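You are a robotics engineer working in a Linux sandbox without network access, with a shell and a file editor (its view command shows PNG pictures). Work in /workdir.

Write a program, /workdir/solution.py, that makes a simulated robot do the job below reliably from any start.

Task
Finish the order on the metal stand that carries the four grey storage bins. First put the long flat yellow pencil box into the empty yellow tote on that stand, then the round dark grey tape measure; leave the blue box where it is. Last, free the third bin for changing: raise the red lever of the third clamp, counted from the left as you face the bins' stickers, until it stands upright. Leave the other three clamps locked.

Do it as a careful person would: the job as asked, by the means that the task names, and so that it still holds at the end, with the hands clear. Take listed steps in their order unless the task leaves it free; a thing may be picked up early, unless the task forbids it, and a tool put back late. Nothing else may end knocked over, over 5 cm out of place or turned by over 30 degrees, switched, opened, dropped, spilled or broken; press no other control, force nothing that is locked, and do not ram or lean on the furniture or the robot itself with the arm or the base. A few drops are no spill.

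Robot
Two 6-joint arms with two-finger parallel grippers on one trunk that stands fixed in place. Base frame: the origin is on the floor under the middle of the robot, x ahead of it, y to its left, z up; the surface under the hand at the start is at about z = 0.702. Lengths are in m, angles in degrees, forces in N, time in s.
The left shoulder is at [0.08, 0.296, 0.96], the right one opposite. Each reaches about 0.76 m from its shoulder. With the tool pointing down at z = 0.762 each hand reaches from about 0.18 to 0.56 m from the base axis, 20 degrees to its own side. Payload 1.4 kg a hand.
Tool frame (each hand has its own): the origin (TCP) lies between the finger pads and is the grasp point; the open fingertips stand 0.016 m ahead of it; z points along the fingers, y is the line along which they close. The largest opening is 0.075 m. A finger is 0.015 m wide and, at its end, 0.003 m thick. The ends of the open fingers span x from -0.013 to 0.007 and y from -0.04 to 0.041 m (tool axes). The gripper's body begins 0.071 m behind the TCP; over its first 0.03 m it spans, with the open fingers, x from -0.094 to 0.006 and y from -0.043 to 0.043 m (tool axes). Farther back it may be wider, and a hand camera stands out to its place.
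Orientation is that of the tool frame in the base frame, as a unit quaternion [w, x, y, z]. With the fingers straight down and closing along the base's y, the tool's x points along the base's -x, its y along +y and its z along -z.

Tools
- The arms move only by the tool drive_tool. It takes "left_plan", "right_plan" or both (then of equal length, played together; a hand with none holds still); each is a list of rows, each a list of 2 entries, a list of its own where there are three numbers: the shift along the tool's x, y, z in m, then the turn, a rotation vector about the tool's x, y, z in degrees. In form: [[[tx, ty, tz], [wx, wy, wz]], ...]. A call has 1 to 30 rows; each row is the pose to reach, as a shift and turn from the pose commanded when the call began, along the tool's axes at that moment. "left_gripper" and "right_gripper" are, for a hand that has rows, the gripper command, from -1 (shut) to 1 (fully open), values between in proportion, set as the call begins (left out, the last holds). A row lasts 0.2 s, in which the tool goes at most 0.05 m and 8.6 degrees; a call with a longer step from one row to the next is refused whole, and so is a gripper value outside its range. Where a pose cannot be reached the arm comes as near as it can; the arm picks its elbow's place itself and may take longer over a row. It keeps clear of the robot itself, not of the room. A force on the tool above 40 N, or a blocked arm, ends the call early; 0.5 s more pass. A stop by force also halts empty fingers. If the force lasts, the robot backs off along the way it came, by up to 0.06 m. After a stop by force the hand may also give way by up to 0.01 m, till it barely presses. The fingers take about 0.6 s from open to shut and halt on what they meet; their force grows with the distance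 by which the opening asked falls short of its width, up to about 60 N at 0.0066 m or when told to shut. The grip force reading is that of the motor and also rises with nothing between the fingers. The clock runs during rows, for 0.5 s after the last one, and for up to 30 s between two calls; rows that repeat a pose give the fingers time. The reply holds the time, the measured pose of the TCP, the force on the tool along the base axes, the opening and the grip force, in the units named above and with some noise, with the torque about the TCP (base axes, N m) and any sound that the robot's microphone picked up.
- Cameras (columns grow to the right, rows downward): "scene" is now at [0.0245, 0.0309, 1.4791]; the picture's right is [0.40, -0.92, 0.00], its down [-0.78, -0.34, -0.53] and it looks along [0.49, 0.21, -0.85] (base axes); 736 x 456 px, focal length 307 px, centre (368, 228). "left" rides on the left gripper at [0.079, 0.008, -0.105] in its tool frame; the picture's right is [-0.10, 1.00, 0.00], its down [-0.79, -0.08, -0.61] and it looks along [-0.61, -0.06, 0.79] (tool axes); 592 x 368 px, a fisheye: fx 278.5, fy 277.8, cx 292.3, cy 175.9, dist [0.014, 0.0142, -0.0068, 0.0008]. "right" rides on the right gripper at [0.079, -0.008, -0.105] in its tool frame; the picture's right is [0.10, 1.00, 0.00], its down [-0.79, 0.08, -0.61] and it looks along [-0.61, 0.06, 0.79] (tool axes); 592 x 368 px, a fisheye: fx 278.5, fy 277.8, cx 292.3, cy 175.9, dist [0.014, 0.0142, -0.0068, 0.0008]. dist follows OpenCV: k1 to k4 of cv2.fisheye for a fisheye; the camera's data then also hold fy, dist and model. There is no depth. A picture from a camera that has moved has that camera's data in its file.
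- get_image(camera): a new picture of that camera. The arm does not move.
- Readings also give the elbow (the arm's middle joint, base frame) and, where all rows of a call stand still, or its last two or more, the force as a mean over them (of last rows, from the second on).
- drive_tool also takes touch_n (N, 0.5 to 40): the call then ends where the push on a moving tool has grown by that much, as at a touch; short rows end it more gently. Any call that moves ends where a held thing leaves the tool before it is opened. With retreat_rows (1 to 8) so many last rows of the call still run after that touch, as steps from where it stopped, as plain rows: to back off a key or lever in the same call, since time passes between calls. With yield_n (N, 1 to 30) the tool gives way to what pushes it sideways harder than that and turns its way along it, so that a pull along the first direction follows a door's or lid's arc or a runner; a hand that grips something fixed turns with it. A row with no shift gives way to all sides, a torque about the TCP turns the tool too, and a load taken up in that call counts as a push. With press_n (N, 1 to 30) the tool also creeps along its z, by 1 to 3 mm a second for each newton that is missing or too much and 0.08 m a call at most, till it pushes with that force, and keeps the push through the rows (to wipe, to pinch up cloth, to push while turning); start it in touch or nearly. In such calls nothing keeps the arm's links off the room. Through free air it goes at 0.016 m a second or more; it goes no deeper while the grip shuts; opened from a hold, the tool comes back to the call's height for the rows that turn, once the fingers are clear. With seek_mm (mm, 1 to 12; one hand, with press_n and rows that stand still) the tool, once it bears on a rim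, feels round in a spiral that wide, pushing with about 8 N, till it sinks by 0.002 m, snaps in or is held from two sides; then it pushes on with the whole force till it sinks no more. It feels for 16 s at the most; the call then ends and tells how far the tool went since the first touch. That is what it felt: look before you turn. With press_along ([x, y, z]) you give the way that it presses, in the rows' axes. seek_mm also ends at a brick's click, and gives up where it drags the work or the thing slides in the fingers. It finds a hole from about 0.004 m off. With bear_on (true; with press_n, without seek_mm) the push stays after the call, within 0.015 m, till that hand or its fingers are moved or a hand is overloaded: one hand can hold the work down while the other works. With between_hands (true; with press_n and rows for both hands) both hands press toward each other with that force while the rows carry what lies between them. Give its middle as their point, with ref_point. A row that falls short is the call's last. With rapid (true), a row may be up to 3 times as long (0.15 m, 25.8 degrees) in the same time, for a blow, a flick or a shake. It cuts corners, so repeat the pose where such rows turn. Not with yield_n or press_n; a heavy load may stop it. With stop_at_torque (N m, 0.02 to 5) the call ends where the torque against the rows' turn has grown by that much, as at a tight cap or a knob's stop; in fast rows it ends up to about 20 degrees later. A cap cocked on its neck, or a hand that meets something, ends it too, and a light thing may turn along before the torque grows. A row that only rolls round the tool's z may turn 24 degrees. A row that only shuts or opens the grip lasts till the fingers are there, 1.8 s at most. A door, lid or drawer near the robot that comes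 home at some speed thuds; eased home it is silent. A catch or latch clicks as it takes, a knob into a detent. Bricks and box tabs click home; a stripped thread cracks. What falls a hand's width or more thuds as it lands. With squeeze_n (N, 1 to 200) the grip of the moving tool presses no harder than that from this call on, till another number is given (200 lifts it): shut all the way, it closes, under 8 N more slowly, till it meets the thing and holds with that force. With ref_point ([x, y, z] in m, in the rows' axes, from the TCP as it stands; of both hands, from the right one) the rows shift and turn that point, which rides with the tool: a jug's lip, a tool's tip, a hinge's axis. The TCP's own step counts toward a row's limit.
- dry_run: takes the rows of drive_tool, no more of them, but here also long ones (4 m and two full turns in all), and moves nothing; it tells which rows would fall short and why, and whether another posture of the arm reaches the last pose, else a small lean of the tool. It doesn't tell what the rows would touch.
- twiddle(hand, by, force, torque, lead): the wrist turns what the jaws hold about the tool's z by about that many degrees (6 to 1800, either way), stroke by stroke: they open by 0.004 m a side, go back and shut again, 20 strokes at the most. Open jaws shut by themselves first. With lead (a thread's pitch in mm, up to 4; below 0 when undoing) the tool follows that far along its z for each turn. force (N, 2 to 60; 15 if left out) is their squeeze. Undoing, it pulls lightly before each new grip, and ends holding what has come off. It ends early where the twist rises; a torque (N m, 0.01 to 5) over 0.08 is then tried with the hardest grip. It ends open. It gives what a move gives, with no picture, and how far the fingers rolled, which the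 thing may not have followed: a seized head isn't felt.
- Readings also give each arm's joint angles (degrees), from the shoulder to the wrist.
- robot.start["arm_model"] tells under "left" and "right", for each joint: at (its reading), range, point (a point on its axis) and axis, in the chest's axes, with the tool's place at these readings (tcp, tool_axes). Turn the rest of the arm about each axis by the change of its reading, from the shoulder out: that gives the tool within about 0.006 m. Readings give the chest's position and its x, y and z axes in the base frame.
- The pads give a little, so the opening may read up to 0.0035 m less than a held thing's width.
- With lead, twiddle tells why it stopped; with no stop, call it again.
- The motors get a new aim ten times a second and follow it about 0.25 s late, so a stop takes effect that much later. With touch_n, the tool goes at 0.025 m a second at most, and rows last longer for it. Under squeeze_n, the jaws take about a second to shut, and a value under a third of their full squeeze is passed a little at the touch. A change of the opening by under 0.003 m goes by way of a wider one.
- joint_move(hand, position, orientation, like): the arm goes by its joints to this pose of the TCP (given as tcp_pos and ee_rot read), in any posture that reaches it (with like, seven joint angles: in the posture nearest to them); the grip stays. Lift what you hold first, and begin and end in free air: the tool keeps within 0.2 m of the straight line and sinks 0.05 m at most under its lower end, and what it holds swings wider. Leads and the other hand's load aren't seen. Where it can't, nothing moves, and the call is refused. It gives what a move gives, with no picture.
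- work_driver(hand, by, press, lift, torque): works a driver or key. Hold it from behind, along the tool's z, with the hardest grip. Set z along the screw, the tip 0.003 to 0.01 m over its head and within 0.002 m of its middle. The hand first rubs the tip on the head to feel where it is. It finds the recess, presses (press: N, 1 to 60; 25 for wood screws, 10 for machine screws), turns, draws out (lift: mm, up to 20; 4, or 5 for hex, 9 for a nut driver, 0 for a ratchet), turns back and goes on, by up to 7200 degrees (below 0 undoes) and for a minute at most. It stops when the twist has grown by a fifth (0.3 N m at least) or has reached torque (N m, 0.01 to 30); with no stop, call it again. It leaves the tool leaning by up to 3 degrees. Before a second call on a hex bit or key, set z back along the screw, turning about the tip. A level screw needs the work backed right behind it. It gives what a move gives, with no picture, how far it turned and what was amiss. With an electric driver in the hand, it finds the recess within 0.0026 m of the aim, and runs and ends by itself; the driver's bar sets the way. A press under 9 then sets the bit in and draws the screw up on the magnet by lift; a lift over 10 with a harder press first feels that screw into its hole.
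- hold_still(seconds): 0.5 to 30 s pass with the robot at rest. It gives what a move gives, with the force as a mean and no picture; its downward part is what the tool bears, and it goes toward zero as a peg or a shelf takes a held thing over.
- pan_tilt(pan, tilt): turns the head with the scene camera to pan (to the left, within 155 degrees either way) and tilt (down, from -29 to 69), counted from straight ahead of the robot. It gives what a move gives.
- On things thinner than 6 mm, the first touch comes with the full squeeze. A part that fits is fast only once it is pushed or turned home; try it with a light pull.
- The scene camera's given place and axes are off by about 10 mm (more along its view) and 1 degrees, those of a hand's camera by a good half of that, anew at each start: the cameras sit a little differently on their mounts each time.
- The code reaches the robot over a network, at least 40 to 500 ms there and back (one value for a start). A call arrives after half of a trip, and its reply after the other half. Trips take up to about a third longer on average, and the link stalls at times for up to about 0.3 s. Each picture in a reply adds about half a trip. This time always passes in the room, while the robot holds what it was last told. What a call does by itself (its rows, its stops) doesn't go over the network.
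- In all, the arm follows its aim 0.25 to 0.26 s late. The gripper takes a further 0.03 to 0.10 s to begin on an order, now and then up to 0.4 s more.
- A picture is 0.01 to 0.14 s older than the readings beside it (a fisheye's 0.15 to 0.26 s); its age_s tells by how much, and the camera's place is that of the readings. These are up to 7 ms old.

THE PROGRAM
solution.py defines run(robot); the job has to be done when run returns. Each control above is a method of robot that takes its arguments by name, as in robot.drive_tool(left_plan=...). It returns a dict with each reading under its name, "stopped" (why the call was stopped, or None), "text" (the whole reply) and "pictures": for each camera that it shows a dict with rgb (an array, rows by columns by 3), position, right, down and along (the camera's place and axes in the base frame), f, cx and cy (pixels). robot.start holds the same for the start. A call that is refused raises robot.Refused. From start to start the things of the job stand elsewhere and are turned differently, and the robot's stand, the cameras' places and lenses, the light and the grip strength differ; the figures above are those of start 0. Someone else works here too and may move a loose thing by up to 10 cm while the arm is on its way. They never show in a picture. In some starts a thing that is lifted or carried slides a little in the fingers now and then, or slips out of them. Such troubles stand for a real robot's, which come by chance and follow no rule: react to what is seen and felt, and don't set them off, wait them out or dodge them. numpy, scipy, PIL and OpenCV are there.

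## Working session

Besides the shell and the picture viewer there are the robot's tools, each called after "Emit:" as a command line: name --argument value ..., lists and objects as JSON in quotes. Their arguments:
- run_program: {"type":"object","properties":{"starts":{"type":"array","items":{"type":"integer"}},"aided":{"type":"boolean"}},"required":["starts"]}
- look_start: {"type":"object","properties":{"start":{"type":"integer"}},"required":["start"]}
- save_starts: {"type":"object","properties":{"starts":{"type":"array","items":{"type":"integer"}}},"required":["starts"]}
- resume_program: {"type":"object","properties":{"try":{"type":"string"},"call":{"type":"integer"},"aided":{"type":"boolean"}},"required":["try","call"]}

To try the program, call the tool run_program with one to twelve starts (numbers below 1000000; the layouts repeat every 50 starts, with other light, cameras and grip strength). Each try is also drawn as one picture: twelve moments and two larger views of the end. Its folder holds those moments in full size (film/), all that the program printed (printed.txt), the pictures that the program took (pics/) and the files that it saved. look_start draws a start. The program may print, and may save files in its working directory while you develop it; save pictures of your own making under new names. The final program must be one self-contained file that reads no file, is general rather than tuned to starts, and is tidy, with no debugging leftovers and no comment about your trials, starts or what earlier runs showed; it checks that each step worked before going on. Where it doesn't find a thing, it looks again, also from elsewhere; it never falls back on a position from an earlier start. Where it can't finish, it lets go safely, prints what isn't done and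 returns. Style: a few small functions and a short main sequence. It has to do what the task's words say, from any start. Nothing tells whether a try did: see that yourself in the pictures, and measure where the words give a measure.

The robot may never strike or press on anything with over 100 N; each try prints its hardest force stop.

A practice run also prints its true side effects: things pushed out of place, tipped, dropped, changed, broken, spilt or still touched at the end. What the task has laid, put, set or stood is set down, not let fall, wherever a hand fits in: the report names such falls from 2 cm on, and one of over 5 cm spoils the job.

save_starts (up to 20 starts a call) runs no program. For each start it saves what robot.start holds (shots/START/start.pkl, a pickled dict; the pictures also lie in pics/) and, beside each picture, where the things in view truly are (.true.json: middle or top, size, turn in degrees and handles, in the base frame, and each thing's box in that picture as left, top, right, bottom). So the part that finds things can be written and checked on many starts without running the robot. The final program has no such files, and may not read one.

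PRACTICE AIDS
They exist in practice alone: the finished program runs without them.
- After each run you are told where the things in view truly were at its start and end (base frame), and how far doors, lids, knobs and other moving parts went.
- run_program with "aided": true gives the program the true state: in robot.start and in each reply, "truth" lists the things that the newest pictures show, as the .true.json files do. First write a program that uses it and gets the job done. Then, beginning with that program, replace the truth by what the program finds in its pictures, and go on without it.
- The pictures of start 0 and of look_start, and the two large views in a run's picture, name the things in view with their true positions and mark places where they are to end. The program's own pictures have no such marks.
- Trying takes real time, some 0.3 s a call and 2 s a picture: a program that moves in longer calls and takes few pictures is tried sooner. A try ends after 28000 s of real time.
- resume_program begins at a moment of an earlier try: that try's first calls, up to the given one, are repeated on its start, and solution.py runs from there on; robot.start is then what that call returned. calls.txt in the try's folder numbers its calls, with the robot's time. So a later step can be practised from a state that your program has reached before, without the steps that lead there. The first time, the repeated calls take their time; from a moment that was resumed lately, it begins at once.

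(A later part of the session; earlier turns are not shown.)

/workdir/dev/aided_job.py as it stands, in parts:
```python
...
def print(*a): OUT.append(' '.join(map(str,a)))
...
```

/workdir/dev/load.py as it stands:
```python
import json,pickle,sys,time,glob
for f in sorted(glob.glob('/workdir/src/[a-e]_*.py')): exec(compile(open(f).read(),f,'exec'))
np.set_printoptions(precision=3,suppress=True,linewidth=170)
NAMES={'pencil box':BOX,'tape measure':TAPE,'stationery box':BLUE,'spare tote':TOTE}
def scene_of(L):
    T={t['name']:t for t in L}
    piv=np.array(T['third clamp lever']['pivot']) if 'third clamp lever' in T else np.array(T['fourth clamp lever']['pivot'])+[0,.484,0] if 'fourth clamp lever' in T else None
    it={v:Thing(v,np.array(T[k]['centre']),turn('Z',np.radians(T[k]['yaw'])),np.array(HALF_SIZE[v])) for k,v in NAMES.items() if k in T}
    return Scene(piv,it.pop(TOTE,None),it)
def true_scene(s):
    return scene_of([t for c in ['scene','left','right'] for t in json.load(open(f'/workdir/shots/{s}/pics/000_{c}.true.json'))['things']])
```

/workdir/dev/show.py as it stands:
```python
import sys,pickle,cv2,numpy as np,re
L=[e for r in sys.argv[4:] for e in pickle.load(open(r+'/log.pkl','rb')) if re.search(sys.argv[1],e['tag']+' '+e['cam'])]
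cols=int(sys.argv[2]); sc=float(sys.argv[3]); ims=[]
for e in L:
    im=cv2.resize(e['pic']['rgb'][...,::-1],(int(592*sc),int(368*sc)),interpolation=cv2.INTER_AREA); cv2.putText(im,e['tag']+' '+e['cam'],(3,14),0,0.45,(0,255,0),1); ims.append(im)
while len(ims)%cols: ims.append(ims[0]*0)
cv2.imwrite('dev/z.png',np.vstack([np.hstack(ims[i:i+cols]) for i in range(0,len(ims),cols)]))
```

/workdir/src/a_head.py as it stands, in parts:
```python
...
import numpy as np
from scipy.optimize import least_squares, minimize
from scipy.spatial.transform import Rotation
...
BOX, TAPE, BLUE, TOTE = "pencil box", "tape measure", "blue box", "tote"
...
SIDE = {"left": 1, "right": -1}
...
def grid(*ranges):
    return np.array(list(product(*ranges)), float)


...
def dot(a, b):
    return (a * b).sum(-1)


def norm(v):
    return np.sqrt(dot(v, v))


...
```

Emit:
run_program --starts '[0,8,16,19,24,5]' --aided true

```text
start 0: the program ran to its end; ended at 293 s after 201 calls; force stops 0; side effects: none; picture: runs/007_start0/film.png
truly, at the start (base frame, m): pencil box middle [0.628, -0.231, 0.714], turned -58.0 degrees; spare tote middle [0.535, 0.202, 0.822], turned -147.0 degrees; tape measure middle [0.469, -0.118, 0.735], turned -21.0 degrees; third clamp lever middle [0.69, -0.122, 0.743], turned to -0.0 degrees (shut 0.0, open 100.0); stationery box middle [0.52, -0.388, 0.724], turned -90.0 degrees; fourth clamp lever middle [0.69, -0.606, 0.743], turned to -0.0 degrees (shut 0.0, open 100.0)
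truly, at the end (base frame, m): pencil box middle [0.535, 0.172, 0.718], turned 144.0 degrees; spare tote middle [0.535, 0.202, 0.822], turned -147.0 degrees; tape measure middle [0.519, 0.285, 0.739], turned 97.0 degrees; third clamp lever middle [0.773, -0.122, 0.787], turned to 99.3 degrees (shut 0.0, open 100.0)
truly, parts that move: third clamp lever turns from 0 (shut) to 100 (open) degrees: -0 at the start, -0 to 99.3 on the way, 99.3 at the end; fourth clamp lever turns from 0 (shut) to 100 (open) degrees: -0 at the start, -0 to -0 on the way, -0 at the end; third clamp plunger slides from -1 (shut) to 24 (open) mm: 0.4 at the start, 0.3 to 21.8 on the way, 21.8 at the end; third clamp tip slides from 0 (shut) to 5 (open) mm: 2 at the start, -0 to 2.1 on the way, -0 at the end; fourth clamp plunger slides from -1 (shut) to 24 (open) mm: 0.4 at the start, 0.4 to 0.4 on the way, 0.4 at the end; fourth clamp tip slides from 0 (shut) to 5 (open) mm: 2 at the start, 2 to 2 on the way, 2 at the end; second clamp plunger slides from -1 (shut) to 24 (open) mm: 0.4 at the start, 0.4 to 0.4 on the way, 0.4 at the end; second clamp tip slides from 0 (shut) to 5 (open) mm: 2 at the start, 2 to 2 on the way, 2 at the end

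start 8: the program ran to its end; ended at 378 s after 216 calls; force stops 0; side effects: none; picture: runs/007_start8/film.png
truly, at the start (base frame, m): pencil box middle [0.545, -0.143, 0.714], turned 90.0 degrees; spare tote middle [0.483, 0.241, 0.822], turned -51.0 degrees; tape measure middle [0.439, -0.058, 0.735], turned -95.0 degrees; third clamp lever middle [0.64, -0.072, 0.743], turned to -0.0 degrees (shut 0.0, open 100.0); stationery box middle [0.47, -0.313, 0.724], turned -90.0 degrees; second clamp plunger middle [0.747, 0.404, 0.73], slid to 0.0004 (shut -0.001, open 0.024); second clamp tip middle [0.791, 0.404, 0.73], slid to 0.002 (shut 0.0, open 0.005); fourth clamp lever middle [0.64, -0.556, 0.743], turned to -0.0 degrees (shut 0.0, open 100.0); third clamp plunger middle [0.747, -0.072, 0.73], slid to 0.0004 (shut -0.001, open 0.024)
truly, at the end (base frame, m): pencil box middle [0.436, -0.128, 0.714], turned 113.0 degrees; spare tote middle [0.483, 0.241, 0.822], turned -51.0 degrees; tape measure middle [0.459, 0.208, 0.739], turned 51.0 degrees; third clamp lever middle [0.723, -0.072, 0.787], turned to 99.3 degrees (shut 0.0, open 100.0)
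truly, parts that move: third clamp lever turns from 0 (shut) to 100 (open) degrees: -0 at the start, -0 to 99.3 on the way, 99.3 at the end; second clamp plunger slides from -1 (shut) to 24 (open) mm: 0.4 at the start, 0.4 to 0.4 on the way, 0.4 at the end; second clamp tip slides from 0 (shut) to 5 (open) mm: 2 at the start, 2 to 2 on the way, 2 at the end; fourth clamp lever turns from 0 (shut) to 100 (open) degrees: -0 at the start, -0 to -0 on the way, -0 at the end; third clamp plunger slides from -1 (shut) to 24 (open) mm: 0.4 at the start, 0.3 to 21.8 on the way, 21.8 at the end; third clamp tip slides from 0 (shut) to 5 (open) mm: 2 at the start, -0 to 2.1 on the way, -0 at the end

start 16: the program ran to its end; ended at 288 s after 171 calls; force stops 0; side effects: none; picture: runs/007_start16/film.png
truly, at the start (base frame, m): pencil box middle [0.631, -0.158, 0.714], turned -80.0 degrees; spare tote middle [0.627, 0.17, 0.822], turned -175.0 degrees; tape measure middle [0.499, -0.264, 0.735], turned 125.0 degrees; third clamp lever middle [0.69, -0.022, 0.743], turned to -0.0 degrees (shut 0.0, open 100.0); stationery box middle [0.52, -0.395, 0.724], turned -90.0 degrees; fourth clamp lever middle [0.69, -0.506, 0.743], turned to -0.0 degrees (shut 0.0, open 100.0); second clamp lever middle [0.69, 0.454, 0.743], turned to -0.0 degrees (shut 0.0, open 100.0)
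truly, at the end (base frame, m): pencil box middle [0.625, 0.192, 0.736], turned -54.0 degrees; spare tote middle [0.626, 0.169, 0.822], turned -175.0 degrees; tape measure middle [0.606, 0.108, 0.739], turned -77.0 degrees; third clamp lever middle [0.773, -0.022, 0.787], turned to 99.2 degrees (shut 0.0, open 100.0)
truly, parts that move: third clamp lever turns from 0 (shut) to 100 (open) degrees: -0 at the start, -0 to 99.2 on the way, 99.2 at the end; fourth clamp lever turns from 0 (shut) to 100 (open) degrees: -0 at the start, -0 to -0 on the way, -0 at the end; second clamp lever turns from 0 (shut) to 100 (open) degrees: -0 at the start, -0 to -0 on the way, -0 at the end; third clamp tip slides from 0 (shut) to 5 (open) mm: 2 at the start, 0 to 2 on the way, -0 at the end; fourth clamp plunger slides from -1 (shut) to 24 (open) mm: 0.4 at the start, 0.4 to 0.4 on the way, 0.4 at the end; fourth clamp tip slides from 0 (shut) to 5 (open) mm: 2 at the start, 2 to 2 on the way, 2 at the end; third clamp plunger slides from -1 (shut) to 24 (open) mm: 0.4 at the start, 0.4 to 21.7 on the way, 21.7 at the end

start 19: the program ran to its end; ended at 209 s after 130 calls; force stops 0; side effects: none; picture: runs/007_start19/film.png
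truly, at the start (base frame, m): pencil box middle [0.461, -0.089, 0.714], turned -122.0 degrees; spare tote middle [0.589, 0.165, 0.822], turned 93.0 degrees; tape measure middle [0.625, -0.027, 0.735], turned 138.0 degrees; third clamp lever middle [0.69, -0.072, 0.743], turned to -0.0 degrees (shut 0.0, open 100.0); stationery box middle [0.52, -0.279, 0.724], turned -90.0 degrees; fourth clamp lever middle [0.69, -0.556, 0.743], turned to -0.0 degrees (shut 0.0, open 100.0); second clamp lever middle [0.69, 0.404, 0.743], turned to -0.0 degrees (shut 0.0, open 100.0)
truly, at the end (base frame, m): pencil box middle [0.577, 0.184, 0.718], turned 169.0 degrees; spare tote middle [0.589, 0.165, 0.822], turned 93.0 degrees; tape measure middle [0.491, 0.121, 0.739], turned 46.0 degrees; third clamp lever middle [0.773, -0.072, 0.788], turned to 99.1 degrees (shut 0.0, open 100.0)
truly, parts that move: third clamp lever turns from 0 (shut) to 100 (open) degrees: -0 at the start, -0 to 99.1 on the way, 99.1 at the end; fourth clamp lever turns from 0 (shut) to 100 (open) degrees: -0 at the start, -0 to -0 on the way, -0 at the end; second clamp lever turns from 0 (shut) to 100 (open) degrees: -0 at the start, -0 to -0 on the way, -0 at the end; second clamp tip slides from 0 (shut) to 5 (open) mm: 2 at the start, 2 to 2 on the way, 2 at the end; third clamp plunger slides from -1 (shut) to 24 (open) mm: 0.4 at the start, 0.4 to 21.7 on the way, 21.7 at the end; third clamp tip slides from 0 (shut) to 5 (open) mm: 2 at the start, -0 to 2 on the way, -0 at the end

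start 24: the program ran to its end; ended at 128 s after 93 calls; force stops 0; side effects: none; picture: runs/007_start24/film.png
truly, at the start (base frame, m): pencil box middle [0.478, -0.353, 0.714], turned -8.0 degrees; spare tote middle [0.507, 0.064, 0.822], turned -20.0 degrees; tape measure middle [0.54, -0.22, 0.735], turned 152.0 degrees; stationery box middle [0.52, -0.468, 0.724], turned -90.0 degrees; fourth clamp lever middle [0.69, -0.556, 0.743], turned to -0.0 degrees (shut 0.0, open 100.0); second clamp lever middle [0.69, 0.404, 0.743], turned to -0.0 degrees (shut 0.0, open 100.0)
truly, at the end (base frame, m): pencil box middle [0.533, 0.079, 0.718], turned 85.0 degrees; spare tote middle [0.507, 0.064, 0.822], turned -20.0 degrees; tape measure middle [0.471, 0.075, 0.739], turned -110.0 degrees; third clamp lever middle [0.773, -0.072, 0.787], turned to 99.2 degrees (shut 0.0, open 100.0)
truly, parts that move: fourth clamp lever turns from 0 (shut) to 100 (open) degrees: -0 at the start, -0 to -0 on the way, -0 at the end; second clamp lever turns from 0 (shut) to 100 (open) degrees: -0 at the start, -0 to -0 on the way, -0 at the end; fourth clamp plunger slides from -1 (shut) to 24 (open) mm: 0.4 at the start, 0.4 to 0.4 on the way, 0.4 at the end; fourth clamp tip slides from 0 (shut) to 5 (open) mm: 2 at the start, 2 to 2 on the way, 2 at the end; third clamp lever turns from 0 (shut) to 100 (open) degrees: -0 at the start, -0 to 99.3 on the way, 99.2 at the end; third clamp plunger slides from -1 (shut) to 24 (open) mm: 0.4 at the start, 0.4 to 21.7 on the way, 21.7 at the end; third clamp tip slides from 0 (shut) to 5 (open) mm: 2 at the start, 0 to 2 on the way, -0 at the end; second clamp plunger slides from -1 (shut) to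 24 (open) mm: 0.4 at the start, 0.4 to 0.4 on the way, 0.4 at the end

start 5: the program ran to its end; ended at 185 s after 120 calls; force stops 0; side effects: none; picture: runs/007_start5/film.png
truly, at the start (base frame, m): pencil box middle [0.568, -0.192, 0.714], turned 160.0 degrees; spare tote middle [0.542, 0.342, 0.822], turned 67.0 degrees; tape measure middle [0.437, -0.052, 0.735], turned -170.0 degrees; third clamp lever middle [0.64, -0.022, 0.743], turned to -0.0 degrees (shut 0.0, open 100.0); stationery box middle [0.51, -0.32, 0.724], turned -90.0 degrees; fourth clamp lever middle [0.64, -0.506, 0.743], turned to -0.0 degrees (shut 0.0, open 100.0); fourth clamp plunger middle [0.747, -0.506, 0.73], slid to 0.0004 (shut -0.001, open 0.024)
truly, at the end (base frame, m): pencil box middle [0.561, 0.319, 0.718], turned -9.0 degrees; spare tote middle [0.542, 0.342, 0.822], turned 67.0 degrees; tape measure middle [0.517, 0.402, 0.739], turned 140.0 degrees; third clamp lever middle [0.723, -0.022, 0.787], turned to 99.3 degrees (shut 0.0, open 100.0)
truly, parts that move: third clamp lever turns from 0 (shut) to 100 (open) degrees: -0 at the start, -0 to 99.3 on the way, 99.3 at the end; fourth clamp lever turns from 0 (shut) to 100 (open) degrees: -0 at the start, -0 to -0 on the way, -0 at the end; fourth clamp plunger slides from -1 (shut) to 24 (open) mm: 0.4 at the start, 0.4 to 0.4 on the way, 0.4 at the end; third clamp tip slides from 0 (shut) to 5 (open) mm: 2 at the start, -0 to 2 on the way, -0 at the end; fourth clamp tip slides from 0 (shut) to 5 (open) mm: 2 at the start, 2 to 2 on the way, 2 at the end; third clamp plunger slides from -1 (shut) to 24 (open) mm: 0.4 at the start, 0.4 to 21.8 on the way, 21.8 at the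 end
```

```bash
cd /workdir; for r in $(ls -d runs/* | tail -6); do echo == $r; grep -v '^held\|^contact' $r/out.txt | cut -c1-200 | sed 's/ lag .*//' | tr '\n' ';'; echo; done
```

```text
== runs/007_start0
MOVE tape measure right 0.2 [[0.    0.    0.005]] 0.0 0.0;gap 0.0321 err [-0.001 -0.001 -0.003] 35.6 34.8;laid [0.462, -0.266, 0.735] 104.0 1 want [ 0.46  -0.272  0.702  1.745  0.     0.154];MOVE pencil box right 6.3 [[0.    0.    0.005]] 35.0 3.0;gap 0.0588 err [ 0.001 -0.    -0.001] 34.2 75.0;   ! 77.5 ['stopped in row 6 (right hand): the held thing left the tool; the commanded pose is now the measured one'];SETBACK stopped in row 6 (right hand): the held thing left the tool; the commanded pose is now the measured one;MOVE pencil box right 5.9 [[0.    0.    0.005]] 28.0 0.0;gap 0.0591 err [ 0.001  0.    -0.003] 34.4 103.5;laid [0.48, -0.081, 0.714] 122.0 0 want [ 0.48  -0.085  0.702  2.094  0.     5.176];MOVE pencil box left 2.0 [[0.    0.    0.005]] 21.0 0.0;gap 0.0597 err [ 0.001 -0.    -0.001] 34.2 149.6;laid [0.535, 0.172, 0.718] 144.0 0 want [ 0.536  0.173  0.707 -0.733 -0.12   1.414];MOVE tape measure right 3.8 [[0.    0.    0.005]] 7.0 0.0;gap 0.0316 err [-0.001  0.001 -0.001] 36.4 191.3;laid [0.44, -0.112, 0.735] 24.0 1 want [ 0.44  -0.11   0.702  0.349  0.     3.773];MOVE tape measure left 0.5 [[0.    0.    0.005]] -21.0 5.0;gap 0.0319 err [ 0.     0.001 -0.004] 37.7 233.9;laid [0.519, 0.285, 0.739] 97.0 1 want [ 0.519  0.281  0.707 -1.518  0.     0.014];lever -0.0;lever -0.0;lever 2.4;lever 2.4;lever 0.0;lever 99.3;lever 99.3;lever 99.3;lever 99.3;lever 99.3;
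== runs/007_start16
MOVE pencil box right 14.9 [[0.    0.    0.005]] 0.0 16.0;gap 0.0001 err [0.009 0.005 0.013] 0.1 40.2;MOVE pencil box right 13.5 [[0.    0.    0.005]] 0.0 13.0;gap 0.024 err [-0.003  0.    -0.003] 35.1 72.2;laid [0.485, -0.082, 0.732] -85.0 90 want [ 0.48  -0.085  0.702  4.887  0.    10.331];MOVE pencil box left 7.3 [[0.02  0.    0.005]] 28.0 3.0;gap 0.0243 err [-0.001 -0.001  0.001] 34.2 118.5;laid [0.625, 0.192, 0.736] -54.0 90 want [ 0.625  0.195  0.707 -0.96   0.12   4.291];MOVE tape measure right 5.6 [[0.    0.    0.005]] 0.0 0.0;gap 0.0317 err [-0.002  0.    -0.002] 35.3 168.3;laid [0.441, -0.173, 0.735] -66.0 1 want [ 0.44  -0.16   0.702  2.094  0.     5.645];MOVE tape measure left 3.0 [[0.    0.    0.005]] 28.0 9.0;gap 0.0322 err [-0.002  0.001 -0.001] 35.0 216.0;laid [0.606, 0.108, 0.739] -77.0 1 want [ 0.6    0.117  0.707 -1.222  0.     0.395];lever -0.0;lever -0.0;lever -0.0;lever 0.0;lever 99.2;lever 99.2;lever 99.2;lever 99.2;lever 99.2;lever 99.2;
== runs/007_start19
MOVE pencil box left 4.7 [[0.    0.    0.005]] 14.0 -8.0;gap 0.0591 err [-0.    -0.     0.002] 38.4 35.0;laid [0.577, 0.184, 0.718] 169.0 0 want [0.588 0.18  0.707 6.074 0.    2.636];MOVE tape measure right 12.3 [[0.    0.    0.005]] 28.0 18.0;gap 0.0325 err [-0.     0.002 -0.003] 38.9 83.7;laid [0.485, -0.082, 0.735] -159.0 1 want [ 0.48  -0.085  0.702  0.349  0.     5.739];MOVE tape measure left 2.6 [[0.    0.    0.005]] -21.0 0.0;gap 0.0321 err [0.    0.    0.001] 39.1 133.7;laid [0.491, 0.121, 0.739] 46.0 1 want [0.491 0.115 0.707 7.121 0.    0.359];lever -0.0;lever -0.0;lever 0.0;lever -0.0;lever -0.0;lever 99.1;lever 99.1;lever 99.1;lever 99.1;lever 99.1;
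== runs/007_start24
MOVE pencil box right 4.2 [[0.    0.    0.005]] 35.0 0.0;gap 0.0582 err [ 0.005 -0.     0.002] 34.2 27.3;laid [0.533, 0.079, 0.718] 85.0 0 want [ 0.53   0.082  0.707  1.484 -0.12   2.344];MOVE tape measure right 4.4 [[0.    0.    0.005]] 21.0 0.0;gap 0.0321 err [-0.001  0.    -0.001] 35.6 68.1;laid [0.471, 0.075, 0.739] -110.0 1 want [0.465 0.079 0.707 1.222 0.    0.03 ];lever -0.0;lever -0.0;lever -0.0;lever -0.0;lever 99.3;lever 99.2;lever 99.2;lever 99.2;lever 99.2;lever 99.2;
== runs/007_start5
MOVE pencil box right 5.0 [[0.    0.    0.005]] 14.0 0.0;gap 0.0588 err [0.001 0.001 0.001] 40.2 32.9;laid [0.452, 0.072, 0.714] -140.0 0 want [0.45  0.065 0.702 0.698 0.    4.877];MOVE pencil box left 1.6 [[0.    0.    0.005]] 7.0 0.0;gap 0.0584 err [-0.002  0.    -0.002] 39.6 74.2;laid [0.561, 0.319, 0.718] -9.0 0 want [0.559 0.318 0.707 6.144 0.    1.054];MOVE tape measure left 3.6 [[0.    0.    0.005]] -7.0 -14.0;gap 0.0325 err [-0.002  0.    -0.005] 39.9 118.6;laid [0.517, 0.402, 0.739] 140.0 1 want [0.514 0.403 0.707 5.62  0.    0.018];lever -0.0;lever -0.0;lever 99.3;lever 99.3;lever 99.3;lever 99.3;lever 99.3;lever 99.3;lever 99.3;lever 99.3;
== runs/007_start8
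MOVE pencil box right 6.1 [[0.    0.    0.005]] 0.0 0.0;gap 0.0581 err [-0.001  0.    -0.002] 31.9 30.6;laid [0.389, -0.159, 0.714] 100.0 0 want [ 0.39  -0.16   0.702  4.887  0.     6.051];MOVE pencil box left 2.0 [[0.    0.    0.005]] 21.0 0.0;gap 0.0 err [-0.    -0.011  0.032] 1.5 78.1;MOVE pencil box left 2.1 [[0.    0.    0.005]] 21.0 0.0;gap 0.0001 err [-0.003 -0.011  0.031] 2.7 114.4;MOVE pencil box left 2.2 [[0.    0.    0.005]] 21.0 3.0;gap 0.0 err [ 0.001 -0.013  0.031] 6.2 152.6;MOVE pencil box left 2.4 [[0.    0.    0.005]] 21.0 3.0;gap 0.0001 err [ 0.002 -0.014  0.031] 19.3 189.0;MOVE pencil box left 2.9 [[0.    0.    0.005]] 21.0 5.0;gap 0.0002 err [ 0.004 -0.015  0.029] 11.1 226.4;MOVE tape measure right 8.6 [[0.    0.    0.005]] 35.0 9.0;gap 0.0326 err [-0.001  0.    -0.004] 33.0 258.8;laid [0.511, -0.009, 0.735] -140.0 1 want [ 0.51  -0.01   0.702  0.698  0.     3.223];MOVE tape measure left 0.2 [[0.    0.    0.005]] -14.0 0.0;gap 0.0323 err [-0.003  0.001 -0.008] 32.6 308.7;laid [0.459, 0.208, 0.739] 51.0 1 want [0.454 0.198 0.707 0.942 0.    0.   ];lever -0.0;lever -0.0;lever 30.4;lever 99.3;lever 99.3;lever 99.3;lever 99.3;lever 99.3;lever 99.3;lever 99.3;
```

```bash
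cd /workdir; grep -h '^lever.*lag' runs/007_start0/out.txt runs/007_start19/out.txt runs/007_start8/out.txt | awk 'NR%9>=1 && NR%9<=6'; grep -h '^contact' runs/007*/out.txt | tr '\n' ' '; python3 dev/show.py '(at|held) pencil' 5 0.62 runs/007_start16 runs/007_start8; cp dev/z.png dev/m1.png; python3 dev/show.py 'lever' 6 0.52 runs/007_start0 runs/007_start24
```

```text
lever -0.0 lag [-0.003 -0.    -0.001] [-5.4, 0.3, 2.3]
lever -0.0 lag [-0.009 -0.001 -0.023] [3.6, 2.0, -4.0]
lever 2.4 lag [-0.012 -0.001 -0.032] [-0.6, 1.6, 0.1]
lever 2.4 lag [-0.018 -0.001 -0.045] [-1.7, 1.3, -5.3]
lever 0.0 lag [-0.028 -0.001 -0.062] [-8.5, -0.3, -3.4]
lever 99.3 lag [-0.008 -0.002 -0.029] [1.0, 0.3, -3.6]
lever -0.0 lag [-0.    -0.002  0.004] [-7.4, -2.9, 4.8]
lever -0.0 lag [-0.006 -0.003 -0.019] [2.3, 0.7, -1.9]
lever 0.0 lag [-0.009 -0.003 -0.032] [5.4, 1.5, -6.6]
lever -0.0 lag [-0.015 -0.005 -0.046] [-2.4, -0.3, -5.3]
lever -0.0 lag [-0.026 -0.003 -0.056] [-10.6, -2.9, -1.9]
lever 99.1 lag [-0.006 -0.002 -0.019] [3.5, -0.6, -3.3]
lever -0.0 lag [-0.001 -0.001  0.003] [-0.7, -0.9, 1.6]
lever -0.0 lag [-0.006 -0.004 -0.02 ] [5.5, 0.8, -5.0]
lever 30.4 lag [-0.005 -0.004 -0.018] [1.5, 0.2, -2.8]
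lever 99.3 lag [0.    0.001 0.003] [-3.5, 0.2, 3.7]
lever 99.3 lag [-0.002  0.001 -0.001] [-2.9, 0.1, 0.5]
lever 99.3 lag [0.    0.001 0.004] [-3.7, 0.0, 1.9]
contact -0.0003 contact -0.0007 contact -0.003 contact 0.0003 contact 0.0163 contact 0.0016 contact -0.0053 contact 0.0031 contact 0.0158 contact 0.005 contact -0.0064 contact -0.0029 contact 0.004 contact 0.0016 contact 0.0036 contact -0.0033 contact -0.0093 contact -0.003 contact -0.0065 contact -0.0147 
```

View /workdir/dev/m1.png

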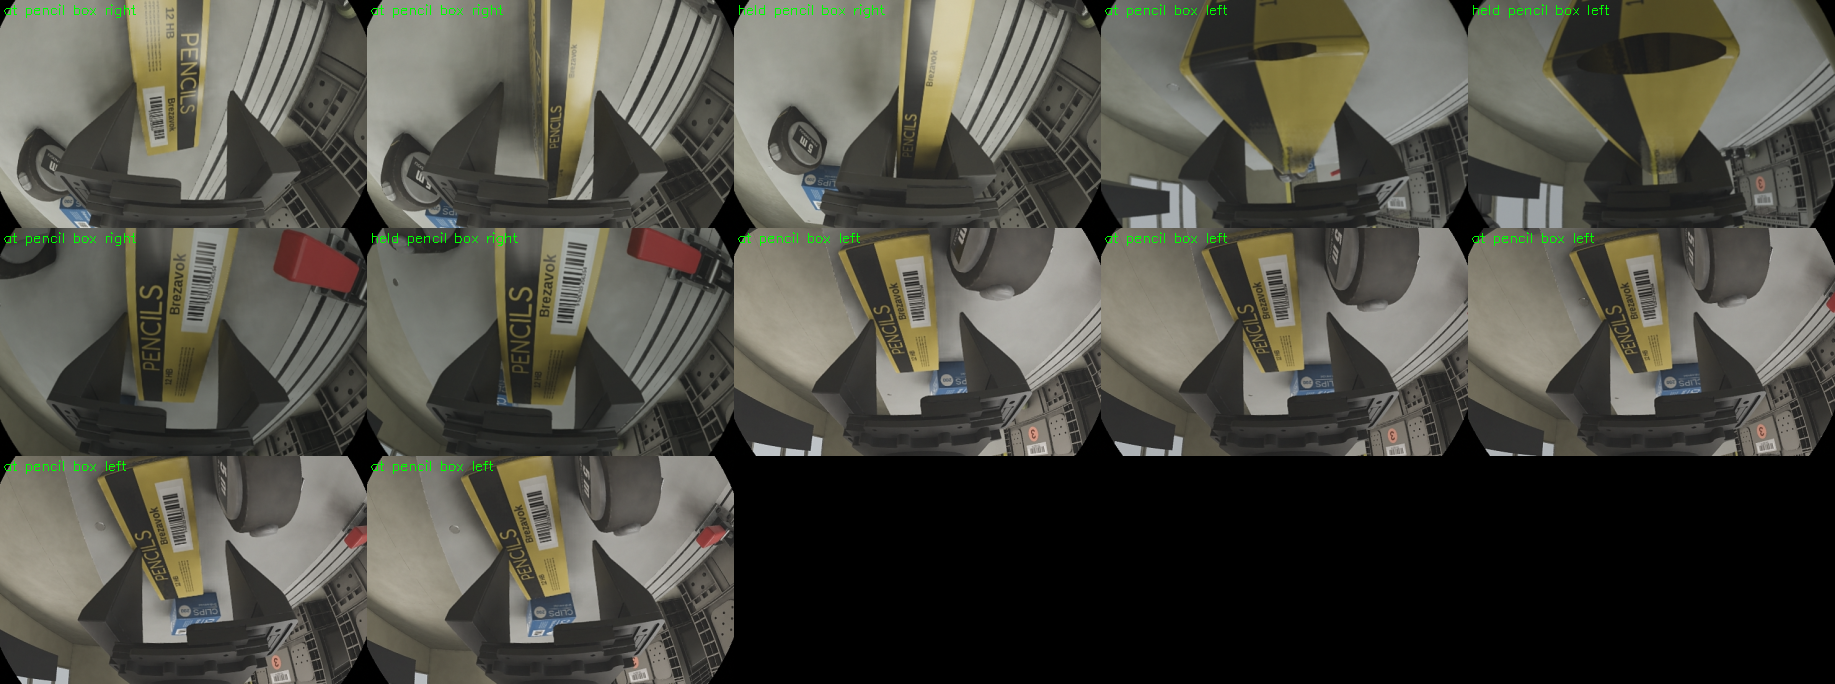

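View /workdir/dev/z.png

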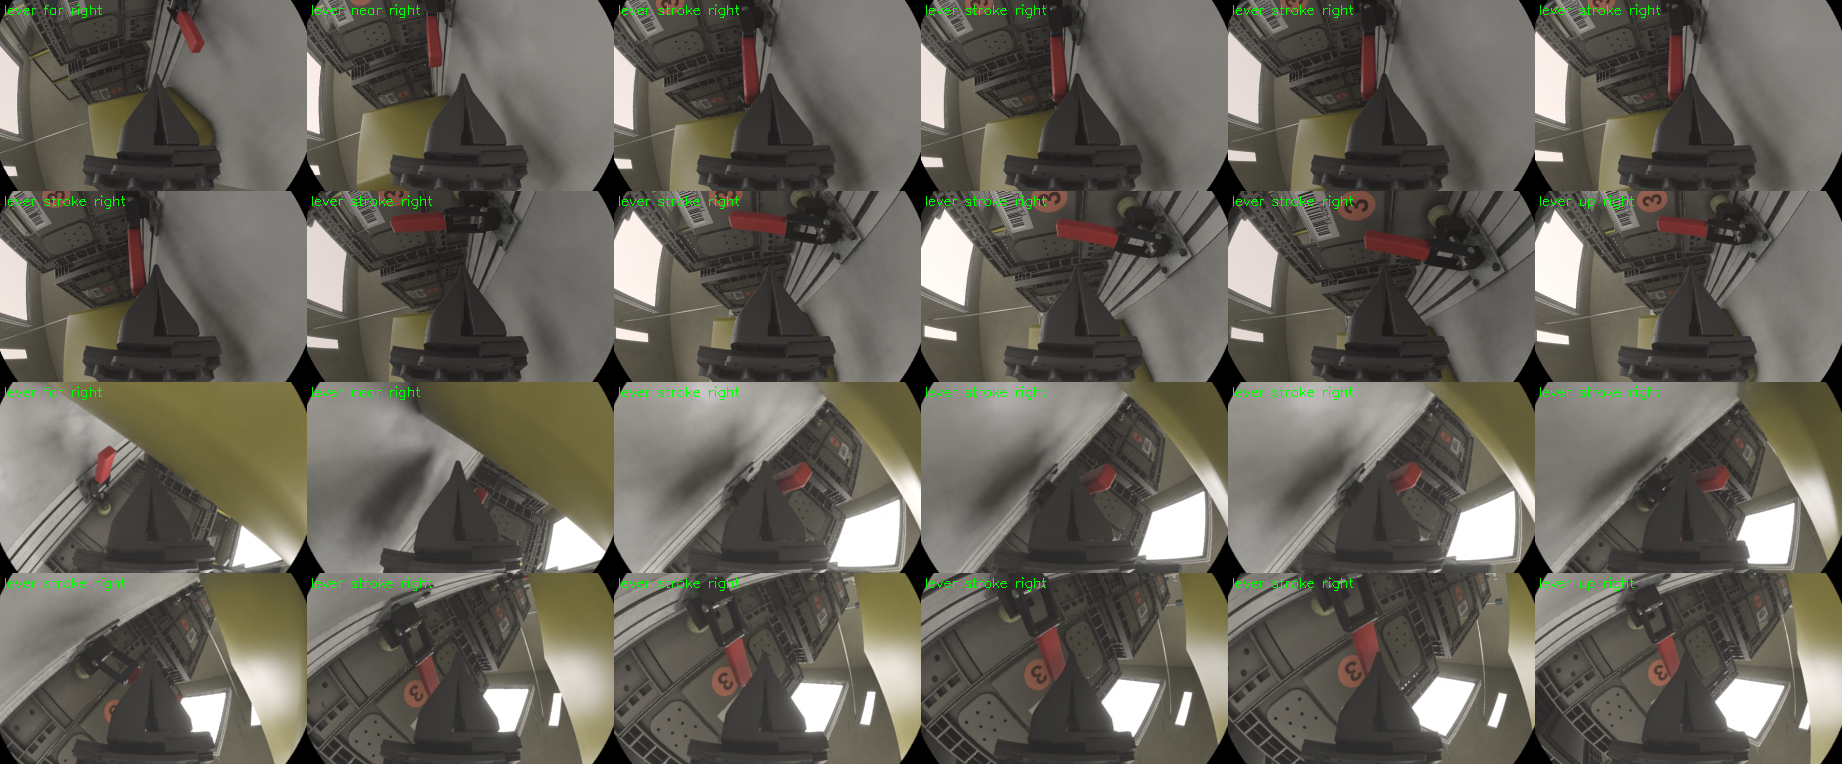

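```bash
cd /workdir; cat > src/c_vision.py <<'E'
# ---------------------------------------------------------------- vision

class View:
    """A picture, with its colour cast taken out, and the camera that took it."""

    def __init__(self, picture, shift=0.0):
        self.place = np.asarray(picture["position"]) + shift
        self.axes = np.stack([picture["right"], picture["down"], picture["along"]], 1)
        self.focal = np.array([picture["f"], picture.get("fy", picture["f"])])
        self.centre = np.array([picture["cx"], picture["cy"]]) - 0.5
        self.bend = np.r_[picture["dist"][::-1], 1] if picture.get("model") == "fisheye" else None
        rgb = cv2.GaussianBlur(picture["rgb"].astype(np.float32), (0, 0), 0.7) + 1
        grey = (rgb.min(-1) > 0.7 * rgb.max(-1)) & (rgb.min(-1) > 40) & (rgb.max(-1) < 240)
        cast = np.median(rgb[grey] / rgb[grey].mean(-1, keepdims=True), 0) if grey.mean() > 0.1 else 1
        self.rgb = rgb / cast
        self.grey = self.rgb.mean(-1)

    def pixels(self, points):
        local = (points - self.place) @ self.axes
        if self.bend is None:
            scale = 1 / np.maximum(local[..., 2], 0.01)
        else:
            off = norm(local[..., :2]) + 1e-9
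            angle = np.arctan2(off, local[..., 2])
            scale = angle * np.polyval(self.bend, angle ** 2) / off
        return self.centre + self.focal * local[..., :2] * scale[..., None]

    def rays(self, pixels):
        flat = (pixels - self.centre) / self.focal
        off = angle = norm(flat)[..., None] + 1e-9
        if self.bend is None:
            angle = np.arctan(off)
        else:
            for _ in range(4):
                angle = off / np.polyval(self.bend, angle ** 2)
        return np.concatenate([flat / off * np.sin(angle), np.cos(angle)], -1) @ self.axes.T

    def at_height(self, pixels, z):
        rays = self.rays(pixels)
        return self.place + rays * (z - self.place[2]) / np.minimum(rays[..., 2:], -1e-3)


def sample(image, pixels):
    return map_coordinates(image, [pixels[..., 1], pixels[..., 0]], order=1, mode="nearest")


E
sed -i 's/^from scipy.optimize/from scipy.ndimage import map_coordinates\nfrom scipy.optimize/' src/a_head.py
cat >> dev/load.py <<'E'
def rpose(rep,h):
    return np.array(rep[h+'_tcp_pos']),Rotation.from_quat(np.roll(rep[h+'_ee_rot'],-1)).as_matrix()
def start(s): return pickle.load(open(f'/workdir/shots/{s}/start.pkl','rb'))
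def logs(pat): 
    for f in sorted(glob.glob(f'/workdir/runs/{pat}/log.pkl')):
        for e in pickle.load(open(f,'rb')): e['run']=f.split('/')[-2]; yield e
def sheet(ims,cols,out='/workdir/dev/z.png'):
    ims=list(ims)
    while len(ims)%cols: ims.append(ims[0]*0)
    cv2.imwrite(out,np.vstack([np.hstack(ims[i:i+cols]) for i in range(0,len(ims),cols)]))
def bgr(v,g=1): return np.ascontiguousarray(np.clip((v.rgb[...,::-1]/255)**g*255,0,255).astype(np.uint8))
E
cat > dev/t4.py <<'E'
exec(open('dev/load.py').read())
ims=[]
for s,h in [(6,'right'),(2,'left')]:
    d=start(s); v=View(d['pictures'][h]); p,R=rpose(d,h); S=2.2; off=np.array([85,120])
    im=cv2.resize(bgr(v,.6)[120:350,85:515],None,fx=S,fy=S,interpolation=cv2.INTER_CUBIC)
    for sd in(-1,1):
        for P in ([[.007,.0405,.016],[.007,.0625,-.06]],[[.007,.0375,.016],[-.003,.0375,.016],[-.013,.0375,0],[-.04,.0375,-.04],[-.09,.0375,-.06]]):
            uv=(v.pixels(p+(np.array(P)*[1,sd,1])@R.T)-off+.5)*S; cv2.polylines(im,[uv.astype(np.int32)],False,(0,255,0),1)
    ims.append(im)
sheet(ims,2)
E
python3 dev/t4.py
```

```text
(no output)
```

View /workdir/dev/z.png

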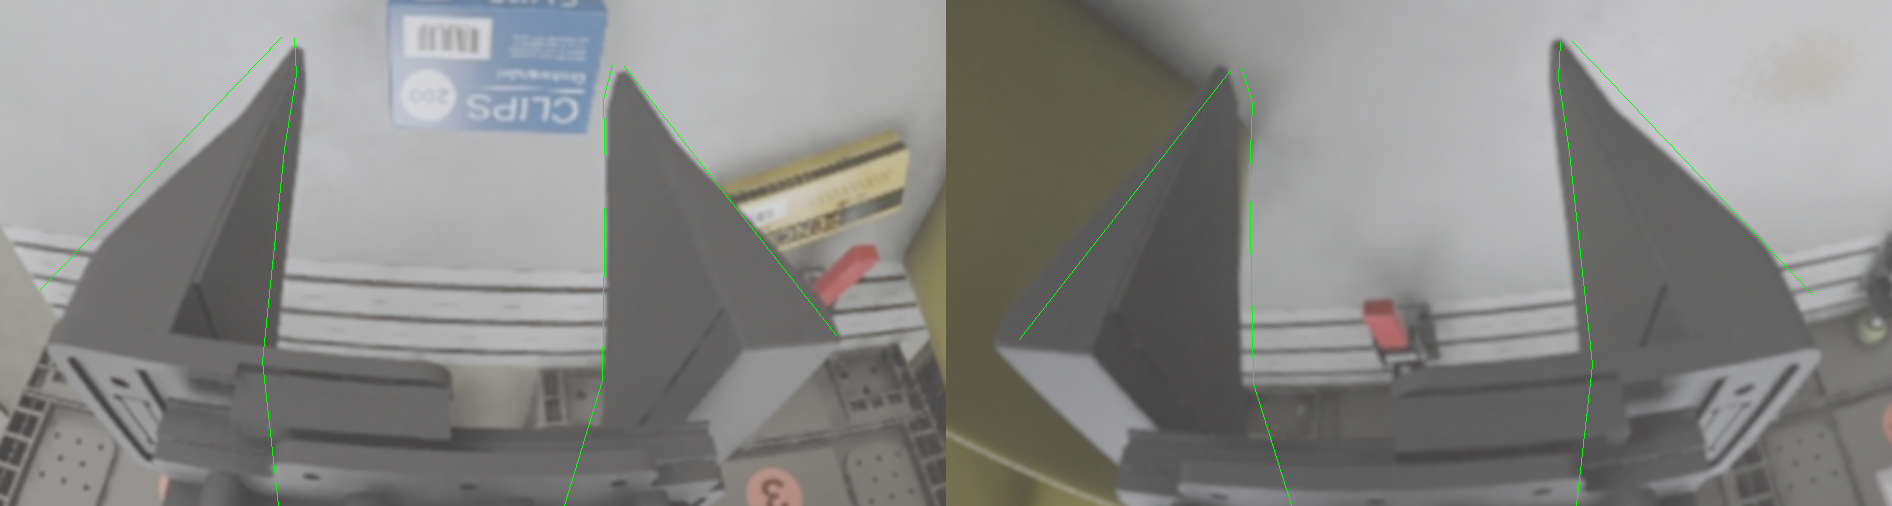

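```bash
cd /workdir; cat > dev/t5.py <<'E'
exec(open('dev/load.py').read())
from scipy.sparse import lil_matrix
D=[]
for s in range(30):
    d=start(s)
    for h in SIDE:
        v=View(d['pictures'][h]); p,R=rpose(d,h); v.place=R.T@(v.place-p); v.axes=R.T@v.axes; D.append((s,h,v,d[h+'_finger_gap']/2))
def nodes(t): return np.array([[t[0],0,-.035],[t[1],0,-.012],[t[2],0,.004],[t[3],0,.016],[.007,0,.016],[.007,t[4],.016],[.007,t[5],t[6]],[.007,t[7],t[8]],[.007,t[9],-.066]])
CN=[8,6,4,3,2,8,10,4]
def pts(t,w):
    N=nodes(t); P=[];T=[]
    for sd in(-1,1):
        M=(N+[0,w,0])*[1,sd,1]
        for a,b,n in zip(M[:-1],M[1:],CN):
            P+=list(a+(b-a)*((np.arange(n)+.5)/n)[:,None]); T+=[sd*(b-a)]*n
    return np.array(P),np.array(T)
def proj(v,P,e): return v.pixels((P-e[:3]-v.place)@Rotation.from_rotvec(e[3:]).as_matrix()+v.place)
def normals(v,P,T,e):
    d=proj(v,P+.01*T,e)-proj(v,P,e); d/=norm(d)[:,None]; return np.c_[d[:,1],-d[:,0]]
t=np.array([-.04,-.024,-.013,-.005,.003,.008,-.012,.02,-.05,.022]); E=np.zeros((len(D),6))
for it in range(3):
    obs=[]
    for i,(s,h,v,w) in enumerate(D):
        P,T=pts(t,.0375); n=normals(v,P,T,E[i]); g=np.log(v.rgb.max(-1))
        if it<2:
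            G=grid(*[np.arange(-.012,.0121,.0012)]*3); uv=v.pixels(P-G[:,None]); sc=np.tanh((sample(g,uv+2.5*n)-sample(g,uv-2.5*n))/.5).mean(1); E[i]=np.r_[G[sc.argmax()],0,0,0]
        uv=proj(v,P,E[i]); k=np.arange(-4,4.01,.1); q=uv[:,None]+k[:,None]*n[:,None]; g=v.rgb.max(-1); gr=sample(g,q+n[:,None])-sample(g,q-n[:,None]); j=gr.argmax(1)
        ok=(gr.max(1)>12)&(j>0)&(j<len(k)-1); obs.append((uv+k[j][:,None]*n,n,ok))
    def res(x):
        P,T=pts(x[:10],.0375); e=x[10:].reshape(-1,6)
        return np.concatenate([np.r_[dot(proj(D[i][2],P,e[i])-o,n)*ok,e[i,:3]/.004*.3,e[i,3:]/.008*.3] for i,(o,n,ok) in enumerate(obs)])
    m=2*sum(CN)+6; Sp=lil_matrix((m*len(D),10+6*len(D)),dtype=int); Sp[:,:10]=1
    for i in range(len(D)): Sp[i*m:(i+1)*m,10+6*i:16+6*i]=1
    r=least_squares(res,np.r_[t,E.ravel()],jac_sparsity=Sp,loss='soft_l1',f_scale=.7,x_scale=.001,max_nfev=40); t=r.x[:10]; E=r.x[10:].reshape(-1,6)
    print((t*1000).round(1),np.sqrt(np.mean(r.fun**2)),'mean',E[::2].mean(0)*1000,E[1::2].mean(0)*1000,'sd',E.std(0)*1000)
print(nodes(t).round(4).tolist()); print([int(o[2].sum()) for o in obs]); print(np.abs(E).max(0)*1000)
pickle.dump({(s,h):e for (s,h,v,w),e in zip(D,E)},open('dev/mounts.pkl','wb'))
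E
time python3 dev/t5.py
```

```text
[-41.5 -26.5 -15.1  -3.9   2.6   7.4 -11.6  22.7 -50.3  22.6] 0.3779192804714123 mean [-0.374  0.477 -0.408 -2.013 12.126  1.75 ] [-1.913 -2.316  2.501 -3.996 14.624 -6.377] sd [4.306 3.897 5.942 5.898 7.593 8.577]
[-42.4 -26.8 -15.6  -4.    2.7   7.1 -11.7  22.5 -51.   22.3] 0.4393949268118582 mean [-1.782  1.571 -1.185  2.965 23.544  7.135] [ -3.165  -3.215   1.85   -8.032  24.612 -11.19 ] sd [ 4.253  4.317  5.932  7.818  6.968 11.99 ]
[-43.5 -27.4 -15.8  -4.    2.7   6.9 -12.2  21.9 -52.   21.7] 0.45674961657808855 mean [-3.521  1.852 -2.402  3.963 38.706  9.029] [ -4.803  -3.149   0.68   -7.376  39.209 -11.382] sd [ 4.159  4.315  5.997  8.559  7.448 13.076]
[[-0.0435, 0.0, -0.035], [-0.0274, 0.0, -0.012], [-0.0158, 0.0, 0.004], [-0.004, 0.0, 0.016], [0.007, 0.0, 0.016], [0.007, 0.0027, 0.016], [0.007, 0.0069, -0.0122], [0.007, 0.0219, -0.052], [0.007, 0.0217, -0.066]]
[71, 87, 64, 79, 68, 88, 74, 70, 79, 85, 73, 85, 68, 87, 70, 80, 76, 84, 21, 71, 77, 83, 69, 87, 48, 84, 85, 84, 46, 76, 87, 83, 84, 86, 59, 81, 64, 83, 69, 84, 77, 84, 81, 86, 87, 82, 62, 88, 60, 82, 44, 81, 71, 75, 37, 84, 83, 70, 73, 76]
[16.335  9.758 17.996 19.495 59.951 30.53 ]
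real	0m27.185s
user	0m25.916s
sys	0m1.378s
```

```bash
cd /workdir; sed -i 's#e\[i,3:\]/.008\*.3#e[i,3:]/.0003#' dev/t5.py; python3 dev/t5.py; python3 dev/show.py '(hover|near) tape' 6 0.52 runs/007_start0 runs/007_start16 runs/007_start19 runs/007_start24 runs/007_start5
```

```text
[-40.8 -26.1 -15.1  -4.1   2.5   7.4 -10.8  22.7 -48.   23.5] 0.45869893324737826 mean [ 0.932  0.521  0.716 -0.018  0.002  0.012] [-0.264 -1.267  3.713 -0.01  -0.    -0.001] sd [4.495 3.734 5.97  0.044 0.012 0.028]
[-41.1 -26.3 -15.6  -4.5   2.5   7.3 -10.8  23.2 -48.8  23.4] 0.5710087674259022 mean [ 0.808  0.511  0.948 -0.003  0.004  0.008] [-0.412 -1.288  3.833 -0.037  0.003  0.007] sd [4.506 3.739 5.818 0.058 0.016 0.032]
[-41.2 -26.3 -15.7  -4.6   2.4   7.3 -10.9  23.4 -49.3  23.4] 0.6019098513539567 mean [0.778 0.528 0.892 0.004 0.003 0.006] [-0.462 -1.292  3.839 -0.04   0.005  0.01 ] sd [4.508 3.742 5.849 0.059 0.016 0.033]
[[-0.0412, 0.0, -0.035], [-0.0263, 0.0, -0.012], [-0.0157, 0.0, 0.004], [-0.0046, 0.0, 0.016], [0.007, 0.0, 0.016], [0.007, 0.0024, 0.016], [0.007, 0.0073, -0.0109], [0.007, 0.0234, -0.0493], [0.007, 0.0234, -0.066]]
[69, 86, 63, 81, 67, 89, 73, 73, 79, 83, 74, 84, 67, 86, 70, 82, 76, 81, 21, 72, 77, 83, 68, 87, 50, 85, 85, 85, 43, 76, 87, 83, 85, 87, 58, 83, 65, 82, 70, 84, 78, 83, 82, 87, 88, 83, 61, 89, 58, 82, 45, 80, 71, 72, 38, 82, 84, 70, 74, 77]
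[13.06  10.417 14.679  0.148  0.036  0.08 ]
```

View /workdir/dev/z.png

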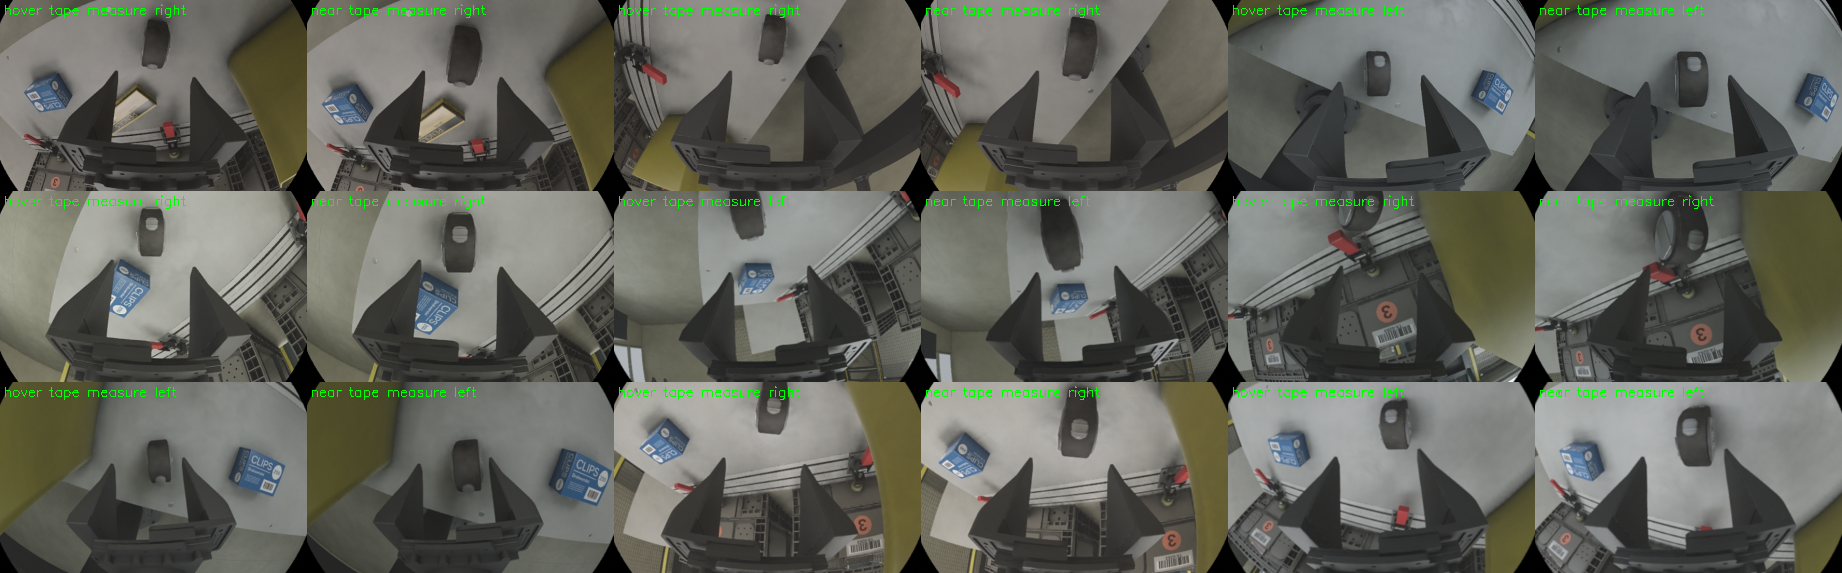

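```bash
cd /workdir; cat > dev/t6.py <<'E'
exec(open('dev/load.py').read())
M=pickle.load(open('dev/mounts.pkl','rb')); C=[]
for s in range(30):
    d=start(s); sc=true_scene(s); t=sc.items[TAPE]; p,R=rpose(d,'right'); v=View(d['pictures']['right'],R@M[s,'right'][:3])
    w=(v.place-t.p)@t.R; w/=norm(w); C.append((-abs(w[1]),s,v,t,w))
ims=[]
for _,s,v,t,w in sorted(C,key=lambda c:c[0])[:10]:
    g=np.arange(-.06,.06,.0004); A,B=np.meshgrid(g,-g); P=t.p+np.stack([A,0*A+.013*np.sign(w[1]),B],-1)@t.R.T; uv=v.pixels(P).astype(np.float32)
    im=cv2.remap(bgr(v,.6),uv[...,0],uv[...,1],cv2.INTER_CUBIC); cv2.rectangle(im,(60,66),(240,234),(0,255,0)); cv2.putText(im,str(s),(3,14),0,.5,(0,255,0)); ims.append(im)
sheet(ims,5)
E
python3 dev/t6.py
```

```text
(no output)
```

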